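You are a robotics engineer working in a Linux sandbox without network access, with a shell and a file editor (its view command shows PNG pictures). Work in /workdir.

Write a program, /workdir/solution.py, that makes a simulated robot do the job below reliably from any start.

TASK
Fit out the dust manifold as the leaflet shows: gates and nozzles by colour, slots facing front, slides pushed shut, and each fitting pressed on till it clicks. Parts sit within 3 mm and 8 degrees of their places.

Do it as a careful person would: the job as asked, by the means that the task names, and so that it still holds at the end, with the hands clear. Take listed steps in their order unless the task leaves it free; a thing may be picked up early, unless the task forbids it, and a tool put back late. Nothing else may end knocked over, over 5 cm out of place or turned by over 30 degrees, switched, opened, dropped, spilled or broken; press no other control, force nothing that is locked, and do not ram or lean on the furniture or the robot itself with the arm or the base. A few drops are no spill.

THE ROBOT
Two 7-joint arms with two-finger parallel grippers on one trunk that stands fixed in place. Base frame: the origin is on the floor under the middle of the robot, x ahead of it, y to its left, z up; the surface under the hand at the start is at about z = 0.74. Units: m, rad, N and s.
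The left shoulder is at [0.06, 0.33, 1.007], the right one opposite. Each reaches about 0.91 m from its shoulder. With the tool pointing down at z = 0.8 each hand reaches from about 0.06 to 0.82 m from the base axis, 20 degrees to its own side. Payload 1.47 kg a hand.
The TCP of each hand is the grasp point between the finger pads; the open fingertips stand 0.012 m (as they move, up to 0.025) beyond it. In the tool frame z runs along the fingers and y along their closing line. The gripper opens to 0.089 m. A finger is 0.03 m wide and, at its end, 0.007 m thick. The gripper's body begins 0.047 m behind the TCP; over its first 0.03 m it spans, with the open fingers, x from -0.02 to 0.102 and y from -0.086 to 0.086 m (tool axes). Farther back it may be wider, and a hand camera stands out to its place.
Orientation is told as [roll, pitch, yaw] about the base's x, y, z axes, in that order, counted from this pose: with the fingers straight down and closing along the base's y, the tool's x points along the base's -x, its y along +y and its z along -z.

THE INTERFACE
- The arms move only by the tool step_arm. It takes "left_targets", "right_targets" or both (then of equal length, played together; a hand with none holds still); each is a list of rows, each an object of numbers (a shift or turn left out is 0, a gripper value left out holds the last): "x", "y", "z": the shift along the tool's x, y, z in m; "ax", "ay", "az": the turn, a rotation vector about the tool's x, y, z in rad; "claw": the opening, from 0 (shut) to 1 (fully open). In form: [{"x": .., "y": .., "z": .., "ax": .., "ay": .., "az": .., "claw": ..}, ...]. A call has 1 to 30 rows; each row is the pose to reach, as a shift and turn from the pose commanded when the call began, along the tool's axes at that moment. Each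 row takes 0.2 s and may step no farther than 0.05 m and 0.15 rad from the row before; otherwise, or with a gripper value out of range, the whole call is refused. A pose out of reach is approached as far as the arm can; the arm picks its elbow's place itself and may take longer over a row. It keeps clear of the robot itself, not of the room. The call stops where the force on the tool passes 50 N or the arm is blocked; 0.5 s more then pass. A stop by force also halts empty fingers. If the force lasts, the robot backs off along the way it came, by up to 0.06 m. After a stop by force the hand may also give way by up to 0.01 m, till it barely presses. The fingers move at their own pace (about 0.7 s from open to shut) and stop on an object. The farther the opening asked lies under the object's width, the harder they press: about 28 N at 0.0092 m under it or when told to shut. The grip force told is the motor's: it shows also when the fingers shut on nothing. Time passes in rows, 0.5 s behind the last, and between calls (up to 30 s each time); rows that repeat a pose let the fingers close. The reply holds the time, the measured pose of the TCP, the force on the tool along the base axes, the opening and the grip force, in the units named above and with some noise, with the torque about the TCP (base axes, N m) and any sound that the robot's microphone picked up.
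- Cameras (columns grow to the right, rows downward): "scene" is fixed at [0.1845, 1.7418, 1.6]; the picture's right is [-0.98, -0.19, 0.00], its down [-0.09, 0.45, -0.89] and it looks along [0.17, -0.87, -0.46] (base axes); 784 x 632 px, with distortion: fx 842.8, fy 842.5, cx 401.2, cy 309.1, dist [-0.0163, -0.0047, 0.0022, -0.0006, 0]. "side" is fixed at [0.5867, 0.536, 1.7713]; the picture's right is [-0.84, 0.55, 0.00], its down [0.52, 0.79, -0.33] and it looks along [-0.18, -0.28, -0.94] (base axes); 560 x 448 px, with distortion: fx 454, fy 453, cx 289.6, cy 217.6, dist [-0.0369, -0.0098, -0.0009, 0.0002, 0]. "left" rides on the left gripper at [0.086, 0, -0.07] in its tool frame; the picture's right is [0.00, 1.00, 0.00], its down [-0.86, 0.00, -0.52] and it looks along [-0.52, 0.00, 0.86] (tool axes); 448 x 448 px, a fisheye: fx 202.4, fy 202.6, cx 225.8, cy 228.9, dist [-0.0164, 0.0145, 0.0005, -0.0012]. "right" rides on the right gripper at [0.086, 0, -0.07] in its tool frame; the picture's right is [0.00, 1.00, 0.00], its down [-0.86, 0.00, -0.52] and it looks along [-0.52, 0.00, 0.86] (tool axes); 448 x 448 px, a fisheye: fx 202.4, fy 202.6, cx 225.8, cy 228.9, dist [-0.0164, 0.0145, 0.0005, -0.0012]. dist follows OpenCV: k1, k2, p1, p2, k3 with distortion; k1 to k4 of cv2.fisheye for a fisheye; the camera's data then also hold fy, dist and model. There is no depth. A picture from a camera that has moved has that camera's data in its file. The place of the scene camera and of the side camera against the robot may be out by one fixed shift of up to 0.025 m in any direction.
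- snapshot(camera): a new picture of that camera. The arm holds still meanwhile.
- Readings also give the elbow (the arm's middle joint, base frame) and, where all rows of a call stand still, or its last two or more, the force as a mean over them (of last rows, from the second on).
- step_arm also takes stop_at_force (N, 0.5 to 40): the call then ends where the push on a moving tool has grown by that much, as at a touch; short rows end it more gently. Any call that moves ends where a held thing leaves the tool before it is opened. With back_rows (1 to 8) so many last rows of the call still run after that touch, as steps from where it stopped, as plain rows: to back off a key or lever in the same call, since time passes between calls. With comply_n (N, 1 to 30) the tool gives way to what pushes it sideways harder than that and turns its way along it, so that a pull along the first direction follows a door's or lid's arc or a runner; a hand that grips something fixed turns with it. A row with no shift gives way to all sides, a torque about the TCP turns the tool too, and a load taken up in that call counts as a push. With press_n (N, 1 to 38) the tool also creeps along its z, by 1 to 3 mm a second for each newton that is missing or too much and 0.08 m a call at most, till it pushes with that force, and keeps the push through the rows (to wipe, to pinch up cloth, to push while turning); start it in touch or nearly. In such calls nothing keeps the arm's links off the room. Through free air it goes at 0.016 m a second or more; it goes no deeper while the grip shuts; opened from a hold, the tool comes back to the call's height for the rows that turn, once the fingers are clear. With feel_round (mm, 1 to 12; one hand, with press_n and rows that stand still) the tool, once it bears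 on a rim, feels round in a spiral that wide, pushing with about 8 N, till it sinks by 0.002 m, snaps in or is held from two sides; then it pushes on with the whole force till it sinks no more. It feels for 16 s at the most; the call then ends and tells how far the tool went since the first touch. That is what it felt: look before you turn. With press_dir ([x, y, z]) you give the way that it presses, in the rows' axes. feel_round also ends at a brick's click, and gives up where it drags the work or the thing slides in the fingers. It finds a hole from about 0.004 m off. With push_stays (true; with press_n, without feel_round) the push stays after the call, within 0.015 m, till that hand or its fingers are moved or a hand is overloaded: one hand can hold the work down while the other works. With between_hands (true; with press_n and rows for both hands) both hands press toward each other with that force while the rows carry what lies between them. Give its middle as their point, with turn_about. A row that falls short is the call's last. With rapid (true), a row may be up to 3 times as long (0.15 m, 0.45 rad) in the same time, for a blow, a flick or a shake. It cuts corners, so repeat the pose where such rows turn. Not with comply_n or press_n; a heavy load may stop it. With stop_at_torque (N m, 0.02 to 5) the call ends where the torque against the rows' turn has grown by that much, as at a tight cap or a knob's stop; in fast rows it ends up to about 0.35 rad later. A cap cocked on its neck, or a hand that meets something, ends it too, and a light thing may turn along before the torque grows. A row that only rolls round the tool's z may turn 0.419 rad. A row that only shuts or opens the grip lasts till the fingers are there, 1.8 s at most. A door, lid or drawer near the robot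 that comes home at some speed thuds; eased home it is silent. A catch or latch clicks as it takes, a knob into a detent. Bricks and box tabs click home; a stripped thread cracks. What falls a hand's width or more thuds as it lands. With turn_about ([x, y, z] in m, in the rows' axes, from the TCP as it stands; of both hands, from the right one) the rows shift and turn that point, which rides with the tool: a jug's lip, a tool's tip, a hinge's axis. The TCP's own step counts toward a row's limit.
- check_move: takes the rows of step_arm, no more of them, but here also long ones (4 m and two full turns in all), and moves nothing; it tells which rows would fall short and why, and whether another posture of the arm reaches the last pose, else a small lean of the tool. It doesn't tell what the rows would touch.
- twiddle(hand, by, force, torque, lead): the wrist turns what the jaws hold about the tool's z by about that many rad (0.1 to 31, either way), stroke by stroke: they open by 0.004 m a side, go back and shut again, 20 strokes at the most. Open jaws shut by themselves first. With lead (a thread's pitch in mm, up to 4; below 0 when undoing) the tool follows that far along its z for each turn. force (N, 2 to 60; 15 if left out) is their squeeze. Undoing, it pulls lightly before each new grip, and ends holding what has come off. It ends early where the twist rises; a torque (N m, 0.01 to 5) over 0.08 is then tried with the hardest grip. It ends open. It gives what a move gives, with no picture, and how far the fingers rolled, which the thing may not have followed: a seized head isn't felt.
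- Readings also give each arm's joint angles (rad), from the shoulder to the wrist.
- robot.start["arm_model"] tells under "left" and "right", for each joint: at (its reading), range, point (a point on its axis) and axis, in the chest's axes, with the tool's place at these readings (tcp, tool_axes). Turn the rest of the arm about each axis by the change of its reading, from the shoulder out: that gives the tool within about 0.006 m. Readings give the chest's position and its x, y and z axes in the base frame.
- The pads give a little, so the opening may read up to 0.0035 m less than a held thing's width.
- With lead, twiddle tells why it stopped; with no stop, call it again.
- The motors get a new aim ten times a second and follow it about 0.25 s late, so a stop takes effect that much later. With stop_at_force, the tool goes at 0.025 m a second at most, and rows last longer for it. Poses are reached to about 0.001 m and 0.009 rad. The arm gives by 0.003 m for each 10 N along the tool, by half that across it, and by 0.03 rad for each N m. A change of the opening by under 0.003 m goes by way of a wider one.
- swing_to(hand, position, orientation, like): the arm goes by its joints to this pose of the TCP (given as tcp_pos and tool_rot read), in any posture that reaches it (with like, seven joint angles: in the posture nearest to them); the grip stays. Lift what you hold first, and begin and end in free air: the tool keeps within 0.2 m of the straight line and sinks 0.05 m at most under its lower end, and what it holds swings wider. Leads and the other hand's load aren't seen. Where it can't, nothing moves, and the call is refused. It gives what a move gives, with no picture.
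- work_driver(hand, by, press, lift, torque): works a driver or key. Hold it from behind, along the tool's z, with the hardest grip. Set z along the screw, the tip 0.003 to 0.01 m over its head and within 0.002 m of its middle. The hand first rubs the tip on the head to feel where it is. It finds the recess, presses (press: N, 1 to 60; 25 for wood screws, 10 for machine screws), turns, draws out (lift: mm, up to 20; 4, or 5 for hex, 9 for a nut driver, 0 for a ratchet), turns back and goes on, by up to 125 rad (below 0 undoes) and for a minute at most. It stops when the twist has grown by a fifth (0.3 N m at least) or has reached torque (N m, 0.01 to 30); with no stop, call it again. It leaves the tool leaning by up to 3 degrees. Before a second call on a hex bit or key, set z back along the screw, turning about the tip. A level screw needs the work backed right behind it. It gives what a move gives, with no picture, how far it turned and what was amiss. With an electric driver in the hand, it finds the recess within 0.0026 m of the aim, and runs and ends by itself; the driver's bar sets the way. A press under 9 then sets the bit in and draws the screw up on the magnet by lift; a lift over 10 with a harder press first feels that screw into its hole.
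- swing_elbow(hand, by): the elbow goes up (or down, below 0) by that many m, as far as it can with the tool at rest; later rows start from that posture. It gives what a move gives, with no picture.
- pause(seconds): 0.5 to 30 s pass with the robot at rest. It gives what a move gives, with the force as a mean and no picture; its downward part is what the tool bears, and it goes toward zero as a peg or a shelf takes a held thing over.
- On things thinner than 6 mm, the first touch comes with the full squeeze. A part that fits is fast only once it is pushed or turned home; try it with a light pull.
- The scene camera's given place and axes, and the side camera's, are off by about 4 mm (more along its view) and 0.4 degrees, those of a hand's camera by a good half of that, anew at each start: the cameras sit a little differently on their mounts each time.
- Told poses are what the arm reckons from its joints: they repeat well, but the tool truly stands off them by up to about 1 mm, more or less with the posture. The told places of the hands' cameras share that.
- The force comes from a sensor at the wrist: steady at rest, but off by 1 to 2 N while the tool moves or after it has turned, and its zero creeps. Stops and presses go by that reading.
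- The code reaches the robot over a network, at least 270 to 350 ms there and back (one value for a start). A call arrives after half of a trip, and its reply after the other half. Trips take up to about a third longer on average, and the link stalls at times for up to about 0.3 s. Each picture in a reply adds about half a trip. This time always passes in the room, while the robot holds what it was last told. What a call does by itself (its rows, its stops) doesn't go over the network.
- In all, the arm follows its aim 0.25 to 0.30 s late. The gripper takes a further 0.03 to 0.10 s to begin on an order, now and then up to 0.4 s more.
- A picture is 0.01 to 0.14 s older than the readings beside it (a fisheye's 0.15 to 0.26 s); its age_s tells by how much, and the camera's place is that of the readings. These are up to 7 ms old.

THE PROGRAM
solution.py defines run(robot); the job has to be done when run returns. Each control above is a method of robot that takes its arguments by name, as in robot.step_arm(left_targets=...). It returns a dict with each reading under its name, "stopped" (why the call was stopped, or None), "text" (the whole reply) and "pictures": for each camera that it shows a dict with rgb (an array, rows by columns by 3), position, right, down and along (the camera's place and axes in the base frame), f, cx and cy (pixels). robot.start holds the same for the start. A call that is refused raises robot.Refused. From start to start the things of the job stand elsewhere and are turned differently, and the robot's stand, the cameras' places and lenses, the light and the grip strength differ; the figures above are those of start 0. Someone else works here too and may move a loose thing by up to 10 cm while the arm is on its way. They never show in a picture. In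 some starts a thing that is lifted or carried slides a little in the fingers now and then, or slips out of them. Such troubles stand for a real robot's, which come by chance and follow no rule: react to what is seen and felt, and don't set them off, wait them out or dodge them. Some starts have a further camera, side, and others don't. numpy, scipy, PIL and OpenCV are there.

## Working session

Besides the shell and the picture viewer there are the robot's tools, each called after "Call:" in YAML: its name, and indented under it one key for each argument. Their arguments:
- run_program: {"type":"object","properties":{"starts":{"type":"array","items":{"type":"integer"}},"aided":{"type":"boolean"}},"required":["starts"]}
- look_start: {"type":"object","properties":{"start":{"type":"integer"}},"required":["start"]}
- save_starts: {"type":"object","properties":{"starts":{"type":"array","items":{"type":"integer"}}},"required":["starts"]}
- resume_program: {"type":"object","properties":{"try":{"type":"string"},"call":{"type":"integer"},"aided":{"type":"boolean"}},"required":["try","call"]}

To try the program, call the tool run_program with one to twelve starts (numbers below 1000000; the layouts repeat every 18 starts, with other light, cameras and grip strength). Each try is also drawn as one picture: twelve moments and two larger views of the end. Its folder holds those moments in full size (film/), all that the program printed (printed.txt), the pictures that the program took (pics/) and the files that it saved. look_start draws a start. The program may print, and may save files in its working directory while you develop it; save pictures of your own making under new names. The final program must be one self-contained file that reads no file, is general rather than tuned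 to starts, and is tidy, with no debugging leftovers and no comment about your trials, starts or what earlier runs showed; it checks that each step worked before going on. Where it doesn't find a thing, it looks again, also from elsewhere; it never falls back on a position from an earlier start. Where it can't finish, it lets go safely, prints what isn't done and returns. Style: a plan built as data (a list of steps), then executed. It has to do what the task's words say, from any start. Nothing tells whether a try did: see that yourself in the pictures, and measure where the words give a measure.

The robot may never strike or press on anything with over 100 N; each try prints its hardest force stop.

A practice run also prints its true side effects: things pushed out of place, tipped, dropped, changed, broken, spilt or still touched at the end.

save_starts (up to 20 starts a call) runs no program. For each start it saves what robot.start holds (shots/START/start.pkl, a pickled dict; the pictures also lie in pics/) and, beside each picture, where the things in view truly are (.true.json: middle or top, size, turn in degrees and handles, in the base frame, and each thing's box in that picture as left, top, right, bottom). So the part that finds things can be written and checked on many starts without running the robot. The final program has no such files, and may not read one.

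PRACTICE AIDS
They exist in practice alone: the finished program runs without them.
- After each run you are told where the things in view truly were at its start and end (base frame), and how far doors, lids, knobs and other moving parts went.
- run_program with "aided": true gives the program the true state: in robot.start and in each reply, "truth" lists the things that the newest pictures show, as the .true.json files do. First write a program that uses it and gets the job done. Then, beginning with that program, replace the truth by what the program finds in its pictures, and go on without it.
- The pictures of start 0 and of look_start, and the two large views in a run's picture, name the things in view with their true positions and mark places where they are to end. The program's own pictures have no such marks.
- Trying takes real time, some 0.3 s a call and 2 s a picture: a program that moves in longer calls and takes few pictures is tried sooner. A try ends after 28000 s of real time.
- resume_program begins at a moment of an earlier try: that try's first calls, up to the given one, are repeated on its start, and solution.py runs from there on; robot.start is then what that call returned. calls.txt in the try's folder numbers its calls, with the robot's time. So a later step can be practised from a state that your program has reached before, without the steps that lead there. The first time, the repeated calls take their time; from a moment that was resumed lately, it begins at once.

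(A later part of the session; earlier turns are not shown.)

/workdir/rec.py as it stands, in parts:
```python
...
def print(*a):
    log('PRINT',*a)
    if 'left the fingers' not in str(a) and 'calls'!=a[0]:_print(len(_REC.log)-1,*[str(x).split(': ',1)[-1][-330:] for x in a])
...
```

Call:
run_program:
  starts: [2014,2015,2016,2017,2018,2019]

```text
start 2014: the program ran to its end; ended at 694 s after 295 calls; force stops 0; side effects: none; picture: runs/021_start2014/film.png
truly, at the start (base frame, m): gate slide middle [0.592, 0.181, 0.751], turned 103.0 degrees; gate slide middle [0.635, 0.11, 0.751], turned -83.0 degrees; gate slide middle [0.594, 0.021, 0.751], turned 167.0 degrees; blast gate middle [0.576, 0.294, 0.765], turned -85.0 degrees; hose nozzle middle [0.548, -0.153, 0.769], turned -80.0 degrees; blast gate middle [0.647, 0.495, 0.765], turned -97.0 degrees; hose nozzle middle [0.637, -0.085, 0.767], turned -89.0 degrees; blast gate middle [0.564, 0.373, 0.765], turned -90.0 degrees; hose nozzle middle [0.534, -0.303, 0.765], turned -48.0 degrees; pipe end cap middle [0.696, 0.33, 0.773], turned 48.0 degrees; vacuum hose cuff middle [0.701, -0.271, 0.773], turned 48.0 degrees
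truly, at the end (base frame, m): gate slide middle [0.734, -0.005, 0.848], turned -90.0 degrees; gate slide middle [0.734, 0.09, 0.848], turned -90.0 degrees; gate slide middle [0.734, 0.186, 0.848], turned -90.0 degrees; blast gate middle [0.74, 0.185, 0.839], turned -90.0 degrees; hose nozzle middle [0.74, 0.185, 0.875], turned -50.0 degrees; blast gate middle [0.74, 0.09, 0.839], turned -90.0 degrees; hose nozzle middle [0.74, 0.09, 0.873], turned -71.0 degrees; blast gate middle [0.74, -0.005, 0.839], turned -90.0 degrees; hose nozzle middle [0.741, -0.004, 0.872], turned -124.0 degrees; pipe end cap middle [0.74, 0.254, 0.782], turned -180.0 degrees; vacuum hose cuff middle [0.74, -0.086, 0.782], turned 0.0 degrees
The manifold is fitted out.

start 2015: the program ran to its end; ended at 670 s after 283 calls; force stops 0; side effects: none; picture: runs/021_start2015/film.png
truly, at the start (base frame, m): gate slide middle [0.455, 0.287, 0.751], turned -85.0 degrees; gate slide middle [0.565, 0.202, 0.751], turned -125.0 degrees; gate slide middle [0.508, 0.085, 0.751], turned -96.0 degrees; blast gate middle [0.548, 0.369, 0.765], turned -89.0 degrees; hose nozzle middle [0.493, -0.089, 0.769], turned -74.0 degrees; blast gate middle [0.664, 0.567, 0.765], turned 177.0 degrees; hose nozzle middle [0.592, 0.054, 0.767], turned -97.0 degrees; blast gate middle [0.466, 0.396, 0.765], turned -85.0 degrees; hose nozzle middle [0.607, -0.106, 0.765], turned -69.0 degrees; pipe end cap middle [0.674, 0.44, 0.773], turned -19.0 degrees; vacuum hose cuff middle [0.71, -0.085, 0.773], turned 11.0 degrees; pipe rest middle [0.71, -0.085, 0.746], turned -94.0 degrees
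truly, at the end (base frame, m): gate slide middle [0.684, 0.19, 0.848], turned -90.0 degrees; gate slide middle [0.684, 0.095, 0.848], turned -90.0 degrees; gate slide middle [0.684, 0.285, 0.848], turned -90.0 degrees; blast gate middle [0.69, 0.285, 0.839], turned -90.0 degrees; hose nozzle middle [0.69, 0.285, 0.875], turned -44.0 degrees; blast gate middle [0.69, 0.19, 0.839], turned -90.0 degrees; hose nozzle middle [0.69, 0.19, 0.873], turned -83.0 degrees; blast gate middle [0.69, 0.095, 0.839], turned -90.0 degrees; hose nozzle middle [0.69, 0.095, 0.871], turned -56.0 degrees; pipe end cap middle [0.69, 0.354, 0.782], turned 1.0 degrees; vacuum hose cuff middle [0.69, 0.014, 0.782], turned 0.0 degrees
The manifold is fitted out.

start 2016: the program ran to its end; ended at 1549 s after 545 calls; force stops 0; side effects: none; picture: runs/021_start2016/film.png
truly, at the start (base frame, m): gate slide middle [0.406, 0.336, 0.751], turned -180.0 degrees; gate slide middle [0.37, 0.238, 0.751], turned -70.0 degrees; gate slide middle [0.474, 0.254, 0.751], turned -51.0 degrees; blast gate middle [0.515, 0.477, 0.765], turned -169.0 degrees; hose nozzle middle [0.476, 0.117, 0.769], turned 119.0 degrees; blast gate middle [0.409, 0.665, 0.765], turned -81.0 degrees; hose nozzle middle [0.52, 0.037, 0.767], turned 10.0 degrees; blast gate middle [0.387, 0.424, 0.765], turned -55.0 degrees; hose nozzle middle [0.478, -0.114, 0.765], turned 133.0 degrees; pipe end cap middle [0.555, 0.603, 0.773], turned 9.0 degrees; vacuum hose cuff middle [0.611, -0.011, 0.773], turned -13.0 degrees; pipe rest middle [0.611, -0.011, 0.746], turned -118.0 degrees
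truly, at the end (base frame, m): gate slide middle [0.584, 0.24, 0.848], turned -90.0 degrees; gate slide middle [0.584, 0.145, 0.848], turned -90.0 degrees; gate slide middle [0.584, 0.335, 0.848], turned -89.0 degrees; blast gate middle [0.59, 0.335, 0.839], turned -89.0 degrees; hose nozzle middle [0.59, 0.335, 0.876], turned 89.0 degrees; blast gate middle [0.59, 0.24, 0.839], turned -90.0 degrees; hose nozzle middle [0.59, 0.24, 0.873], turned -87.0 degrees; blast gate middle [0.59, 0.145, 0.839], turned -90.0 degrees; hose nozzle middle [0.59, 0.145, 0.872], turned 165.0 degrees; pipe end cap middle [0.59, 0.404, 0.782], turned 0.0 degrees; vacuum hose cuff middle [0.59, 0.064, 0.782], turned 0.0 degrees; pipe rest middle [0.554, 0.603, 0.746], turned -101.0 degrees
press on the red gate, slot to the front: the red gate left the fingers
press on the red gate, slot to the front: the red gate could not be taken
press on the red gate, slot to the front: the red gate went on without a click: it may be the wrong way round
shut the blue gate with a slide: the blue gate's slide left the fingers
press on the yellow nozzle: the yellow nozzle left the fingers
press on the yellow nozzle: the yellow nozzle left the fingers
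The manifold is fitted out.

start 2017: the program ran to its end; ended at 769 s after 322 calls; force stops 0; side effects: none; picture: runs/021_start2017/film.png
truly, at the start (base frame, m): gate slide middle [0.341, 0.246, 0.751], turned -59.0 degrees; gate slide middle [0.482, 0.256, 0.751], turned -117.0 degrees; gate slide middle [0.357, 0.143, 0.751], turned -113.0 degrees; blast gate middle [0.496, 0.381, 0.765], turned -14.0 degrees; hose nozzle middle [0.363, -0.153, 0.769], turned -68.0 degrees; blast gate middle [0.337, 0.516, 0.765], turned -108.0 degrees; hose nozzle middle [0.346, 0.04, 0.767], turned -116.0 degrees; blast gate middle [0.415, 0.38, 0.765], turned 0.0 degrees; hose nozzle middle [0.449, -0.093, 0.765], turned 143.0 degrees; pipe end cap middle [0.478, 0.503, 0.773], turned 13.0 degrees; vacuum hose cuff middle [0.524, -0.206, 0.773], turned 28.0 degrees; pipe rest middle [0.524, -0.206, 0.746], turned -76.0 degrees; leaflet middle [0.786, 0.216, 0.873], turned -94.0 degrees
truly, at the end (base frame, m): gate slide middle [0.534, 0.14, 0.848], turned -90.0 degrees; gate slide middle [0.534, 0.235, 0.848], turned -90.0 degrees; gate slide middle [0.535, 0.045, 0.848], turned -90.0 degrees; blast gate middle [0.54, 0.235, 0.839], turned -90.0 degrees; hose nozzle middle [0.54, 0.235, 0.875], turned -23.0 degrees; blast gate middle [0.54, 0.14, 0.839], turned -90.0 degrees; hose nozzle middle [0.54, 0.14, 0.873], turned -100.0 degrees; blast gate middle [0.54, 0.045, 0.839], turned -90.0 degrees; hose nozzle middle [0.54, 0.045, 0.871], turned 163.0 degrees; pipe end cap middle [0.54, 0.304, 0.782], turned 180.0 degrees; vacuum hose cuff middle [0.54, -0.036, 0.782], turned 0.0 degrees; pipe rest middle [0.478, 0.503, 0.746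], turned -97.0 degrees
shut the red gate with a slide: the red gate's slide has slid too far in the fingers
shut the blue gate with a slide: the blue gate's slide left the fingers
The manifold is fitted out.

start 2018: the program ran to its end; ended at 693 s after 285 calls; force stops 0; side effects: none; picture: runs/021_start2018/film.png
truly, at the start (base frame, m): gate slide middle [0.566, 0.188, 0.751], turned -68.0 degrees; gate slide middle [0.61, 0.036, 0.751], turned 9.0 degrees; gate slide middle [0.528, 0.06, 0.751], turned 94.0 degrees; blast gate middle [0.47, 0.331, 0.765], turned -103.0 degrees; hose nozzle middle [0.587, -0.139, 0.769], turned -120.0 degrees; blast gate middle [0.59, 0.392, 0.765], turned -79.0 degrees; hose nozzle middle [0.454, -0.023, 0.767], turned -62.0 degrees; blast gate middle [0.591, 0.301, 0.765], turned -59.0 degrees; hose nozzle middle [0.629, -0.231, 0.765], turned 130.0 degrees; pipe end cap middle [0.664, 0.536, 0.773], turned 32.0 degrees; vacuum hose cuff middle [0.689, -0.13, 0.773], turned 26.0 degrees; pipe rest middle [0.69, -0.13, 0.746], turned -78.0 degrees
truly, at the end (base frame, m): gate slide middle [0.684, 0.045, 0.848], turned -90.0 degrees; gate slide middle [0.684, 0.14, 0.848], turned -90.0 degrees; gate slide middle [0.684, 0.235, 0.848], turned -90.0 degrees; blast gate middle [0.69, 0.235, 0.839], turned -90.0 degrees; hose nozzle middle [0.69, 0.235, 0.876], turned -90.0 degrees; blast gate middle [0.69, 0.14, 0.839], turned -90.0 degrees; hose nozzle middle [0.69, 0.14, 0.873], turned -33.0 degrees; blast gate middle [0.69, 0.045, 0.839], turned -90.0 degrees; hose nozzle middle [0.69, 0.045, 0.871], turned 175.0 degrees; pipe end cap middle [0.69, 0.304, 0.782], turned 0.0 degrees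; vacuum hose cuff middle [0.69, -0.036, 0.782], turned 0.0 degrees
The manifold is fitted out.

start 2019: the program ran to its end; ended at 913 s after 370 calls; force stops 0; side effects: none; picture: runs/021_start2019/film.png
truly, at the start (base frame, m): gate slide middle [0.602, 0.005, 0.751], turned 131.0 degrees; gate slide middle [0.553, 0.146, 0.751], turned 21.0 degrees; gate slide middle [0.485, 0.058, 0.751], turned 167.0 degrees; blast gate middle [0.597, 0.26, 0.765], turned 150.0 degrees; hose nozzle middle [0.472, -0.263, 0.769], turned -70.0 degrees; blast gate middle [0.57, 0.449, 0.765], turned -96.0 degrees; hose nozzle middle [0.476, -0.135, 0.767], turned -128.0 degrees; blast gate middle [0.484, 0.304, 0.765], turned -146.0 degrees; hose nozzle middle [0.608, -0.328, 0.765], turned 70.0 degrees; pipe end cap middle [0.712, 0.394, 0.773], turned -8.0 degrees; vacuum hose cuff middle [0.59, -0.224, 0.773], turned 46.0 degrees; pipe rest middle [0.59, -0.224, 0.746], turned -58.0 degrees
truly, at the end (base frame, m): gate slide middle [0.684, 0.041, 0.848], turned -90.0 degrees; gate slide middle [0.685, -0.054, 0.848], turned -90.0 degrees; gate slide middle [0.684, 0.135, 0.848], turned -90.0 degrees; blast gate middle [0.69, 0.135, 0.839], turned -90.0 degrees; hose nozzle middle [0.69, 0.135, 0.875], turned 6.0 degrees; blast gate middle [0.69, 0.04, 0.839], turned -90.0 degrees; hose nozzle middle [0.69, 0.04, 0.873], turned -141.0 degrees; blast gate middle [0.69, -0.055, 0.839], turned -90.0 degrees; hose nozzle middle [0.69, -0.055, 0.871], turned 120.0 degrees; pipe end cap middle [0.69, 0.204, 0.782], turned 179.0 degrees; vacuum hose cuff middle [0.69, -0.136, 0.782], turned 0.0 degrees
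press on the red gate, slot to the front: the red gate left the fingers
shut the blue gate with a slide: the blue gate's slide left the fingers
The manifold is fitted out.
```

View /workdir/runs/021_start2016/film.png

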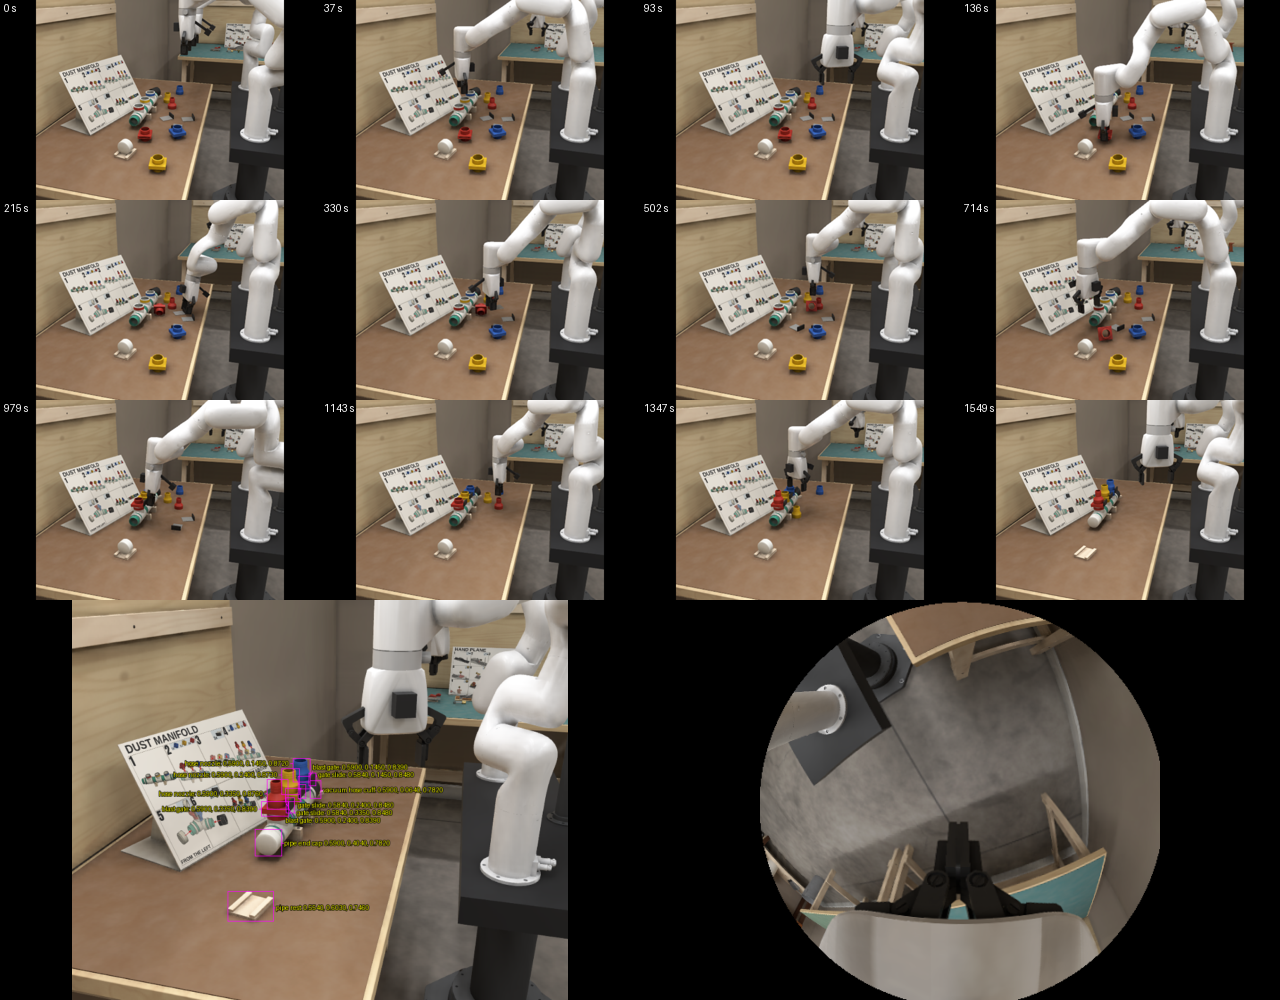

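```bash
cd /workdir && ls runs/021_start2016 && head -c 1500 runs/021_start2016/calls.txt && echo ... && grep -ci click runs/021_start2016/calls.txt; grep -n -i "click" src/g_job.py src/f_arm.py
```

```text
calls.txt
film
film.png
pics
printed.txt
solution.py
1 2.8 s swing_to
2 5.6 s swing_to
3 8.2 s swing_to
4 8.6 s check_move
5 11.3 s step_arm
6 11.6 s snapshot
7 14.6 s step_arm
8 17.2 s swing_to
9 19.3 s swing_to
10 19.7 s check_move
11 22.2 s step_arm
12 22.5 s snapshot
13 24.2 s check_move
14 28.2 s step_arm
15 28.6 s snapshot
16 29.2 s check_move
17 36.6 s step_arm
18 38.5 s step_arm
19 38.9 s snapshot
20 42.3 s step_arm
21 46.5 s swing_to
22 49.6 s swing_to
23 49.9 s check_move
24 53.6 s step_arm
25 54.0 s snapshot
26 54.7 s check_move
27 62.1 s step_arm
28 64.4 s step_arm
29 64.8 s snapshot
30 84.2 s swing_elbow
31 88.5 s step_arm
32 93.4 s swing_to
33 95.3 s swing_to
34 95.8 s check_move
35 99.2 s step_arm
36 99.5 s snapshot
37 100.8 s check_move
38 108.1 s step_arm
39 109.2 s step_arm
40 109.6 s snapshot
41 110.5 s check_move
42 115.5 s step_arm
43 115.9 s snapshot
44 119.2 s swing_elbow
45 119.7 s check_move
46 120.8 s swing_elbow
47 121.2 s check_move
48 122.4 s swing_elbow
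49 128.7 s step_arm
50 129.1 s snapshot
51 130.9 s step_arm
52 133.6 s step_arm
53 134.1 s snapshot
54 136.2 s step_arm
55 138.1 s step_arm
56 139.3 s swing_elbow
57 144.0 s step_arm
58 145.2 s swing_elbow
59 148.5 s step_arm
60 153.4 s swing_to
61 156.3 s swing_to
62 156.8 s check_move
63 160.7 s step_arm
64 161.1 s snapshot
65 165.4 s check_move
66 168.9 s step_arm
67 169.2 s snapshot
68 193.2 s check_move
69 193.6 s check_move
70 196.2 s step_arm
71 196.6 s snapshot
72 198.4 s step_arm
73 201.1 s step_arm
74 201.5 s snapshot
75 203.8 s step_arm
7...
0
src/g_job.py:444:                raise Setback(f"the {name} did not click")
src/g_job.py:450:        """Presses the held part on till it clicks; where it does not, draws it off again."""
src/g_job.py:459:        if left() > CATCH and not arm.clicked:
src/g_job.py:463:            if not arm.clicked and (left() < CATCH or not arm.stopped):
src/g_job.py:466:        if arm.clicked:
src/g_job.py:470:            return True          # no click was heard, but it withstands a light pull
src/g_job.py:476:            raise Setback(f"the {part.name} went on without a click: it may be the wrong way round")
src/f_arm.py:39:        self.clicked = "snap" in self.heard or "click" in self.heard
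```

```bash
cd /workdir && sed -n 420,482p src/g_job.py && ls runs/021_start2016/pics/*.png | tail -6 && python - <<'E'
import glob,cv2,numpy as np
tiles=[]
for s in range(2014,2020):
    im=cv2.imread(f'runs/021_start{s}/film.png')
    t=im[400:600,996:1244]
    tiles.append(cv2.resize(t,None,fx=2,fy=2,interpolation=cv2.INTER_CUBIC))
fs=[sorted(glob.glob(f'runs/021_start{s}/film/*')) for s in range(2014,2020)]
print(fs[2])
big=[]
for f in fs:
    c=[x for x in f if x.endswith(('.png','.jpg'))]
    ims=[cv2.imread(x) for x in c]
    ims=[i for i in ims if i.shape[1]>i.shape[0]]
    big.append(cv2.resize(ims[-1],(620,500)))
cv2.imwrite('ends_021.png',np.vstack([np.hstack(big[:3]),np.hstack(big[3:])]))
E
```

```text
    def line_up(self, part, spin, doubt=0.11):
        """Brings the held part before its seat, measures both, and returns the tool's pose at the seat."""
        arm, world = self.arm, self.world
        stand = moved(part.goal @ spin, world.manifold.T[:3, :3] @ part.standoff) @ inv(arm.grip)
        self.travel(arm, stand if arm.spare(stand) > 0.008 else arm.within_reach(stand))
        view = arm.view()
        world.sight_manifold(view)
        score = self.sight_load(view, doubt)
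        release = part.release @ spin @ inv(arm.grip)
        if (score < 0.45 or norm(between(arm.first_grip, arm.grip)[1]) > part.sway
                or clearance(world.obstacles([part]), release, hand_boxes(part.width)) < 0.3 * MM):
            raise Setback(f"the {part.name} has slid too far in the fingers")
        return part.goal @ spin @ inv(arm.grip)

    def approach(self, entry):
        """From where the part was measured to just before its seat: across, then down."""
        arm = self.arm
        arm.go(moved(entry, max(arm.aim[2, 3] - entry[2, 3], 0) * Z), entry, stride=0.02)

    def press_on(self, name):
        part = self.world.parts[name]
        if not part.fitted:
            spin = self.fetch(part)
            if not any(self.press_home(part, self.line_up(part, spin, doubt)) for doubt in (0.11, 0.03, 0.25)):
                raise Setback(f"the {name} did not click")
            part.T, part.fitted = part.goal, True
            self.let_go(part)
        self.check_seat(part, self.glance())

    def press_home(self, part, tool):
        """Presses the held part on till it clicks; where it does not, draws it off again."""
        arm, way, run_up = self.arm, part.goal[:3, :3] @ part.way, part.depth + 0.008

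        def left():
            return between(arm.T, tool)[0] @ way

        self.approach(moved(tool, -run_up * way))
        arm.feel(way, run_up, 7)
        log(" left", between(arm.T, tool)[0] * 1e3, arm.heard)
        if left() > CATCH and not arm.clicked:
            arm.feel_round(way, 12)
            log(" round", between(arm.T, tool)[0] * 1e3, arm.heard, str(arm.stopped)[30:60])
        for force in (13, 19, 25):
            if not arm.clicked and (left() < CATCH or not arm.stopped):
                arm.feel(way, max(left(), 0) + 0.003 + force * GIVE, force, 0.0012)
                log(" press", force, left() * 1e3, arm.heard)
        if arm.clicked:
            return True
        home = left() < 2.5 * MM
        if home and arm.feel(-way, 0.009, 6, 0.001) and left() < 3.5 * MM:
            return True          # no click was heard, but it withstands a light pull
        for extra in (0, 0.005, 0.015):
            if left() < run_up - 0.003:
                arm.feel(-way, run_up - left() + extra, 25)
        if home and len(part.twins) > 1:
            arm.grip, part.votes[:] = arm.grip @ part.flips[-1 if part.fell else 0], 0
            raise Setback(f"the {part.name} went on without a click: it may be the wrong way round")
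        return False

    def slide_in(self, name):
        part = self.world.parts[name]
        if not part.fitted:
            tool = self.line_up(part, self.fetch(part))
runs/021_start2016/pics/573_left.png
runs/021_start2016/pics/582_left.png
runs/021_start2016/pics/585_left.png
runs/021_start2016/pics/589_left.png
runs/021_start2016/pics/596_left.png
runs/021_start2016/pics/599_left.png
['runs/021_start2016/film/00_0s.png', 'runs/021_start2016/film/01_37s.png', 'runs/021_start2016/film/02_93s.png', 'runs/021_start2016/film/03_136s.png', 'runs/021_start2016/film/04_215s.png', 'runs/021_start2016/film/05_330s.png', 'runs/021_start2016/film/06_502s.png', 'runs/021_start2016/film/07_714s.png', 'runs/021_start2016/film/08_979s.png', 'runs/021_start2016/film/09_1143s.png', 'runs/021_start2016/film/10_1347s.png', 'runs/021_start2016/film/11_1549s.png']
```

View /workdir/ends_021.png

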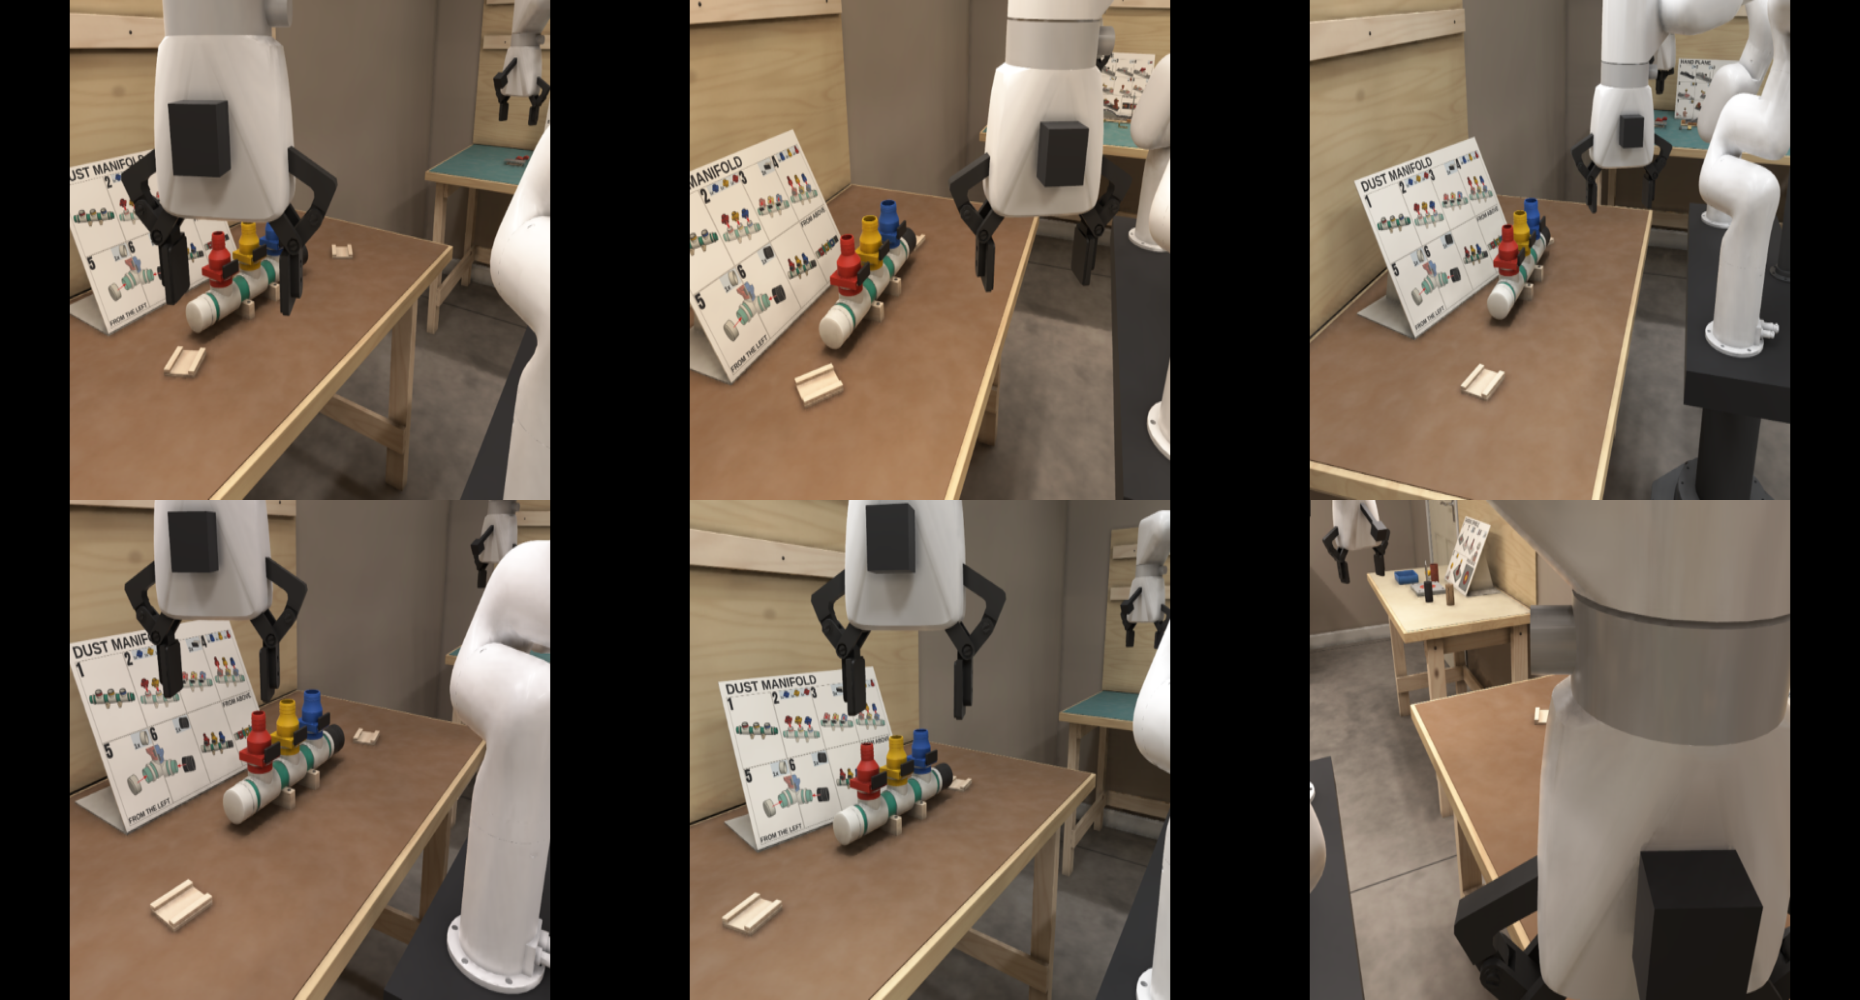

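```bash
cd /workdir && for d in runs/020_start* runs/021_start*; do cmp -s $d/solution.py solution.py || echo "differs $d"; done; cat runs/020_start*/printed.txt runs/021_start*/printed.txt | sed -E 's/^[^:]*: //; s/(red|yellow|blue) //' | sort | uniq -c | sort -rn; grep -l "left the fingers" runs/02[01]_start*/printed.txt | wc -l
```

```text
     18 The manifold is fitted out.
      9 the gate's slide left the fingers
      4 the nozzle left the fingers
      4 the gate left the fingers
      2 the gate's slide has slid too far in the fingers
      1 the right arm did not get there: it fell short
      1 the gate's slide is not on its seat
      1 the gate's slide did not go into its slot
      1 the gate went on without a click: it may be the wrong way round
      1 the gate could not be taken
8
```

```bash
cd /workdir && python - <<'E'
import glob,cv2,numpy as np
f=sorted(glob.glob('runs/021_start2019/pics/*.png'))[-3:]
print(f)
cv2.imwrite('end_2019.png',np.hstack([cv2.resize(cv2.imread(x),(640,640),interpolation=cv2.INTER_CUBIC) for x in f]))
E
```

```text
['runs/021_start2019/pics/407_right.png', 'runs/021_start2019/pics/412_right.png', 'runs/021_start2019/pics/417_right.png']
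```

View /workdir/end_2019.png

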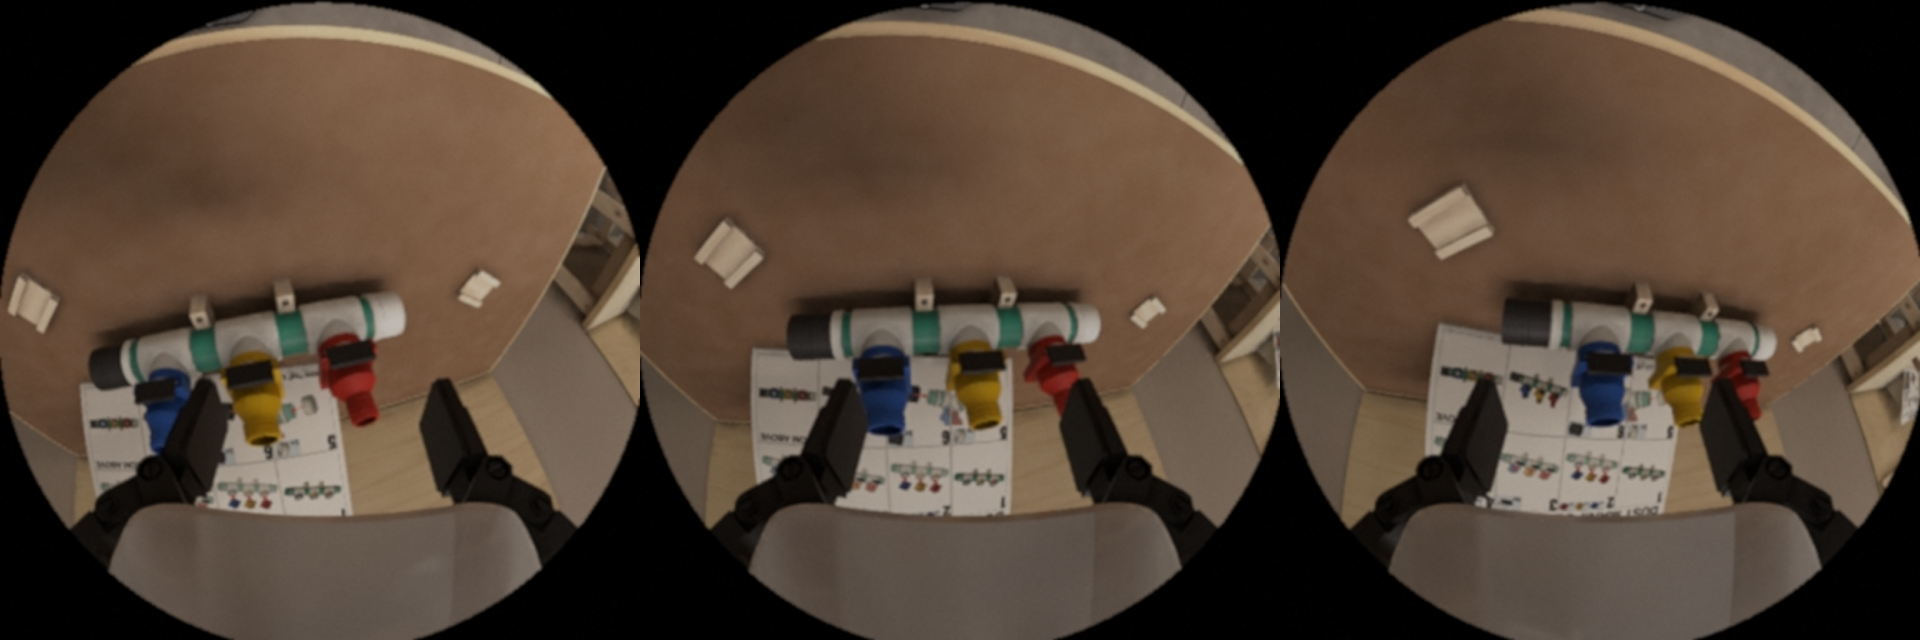

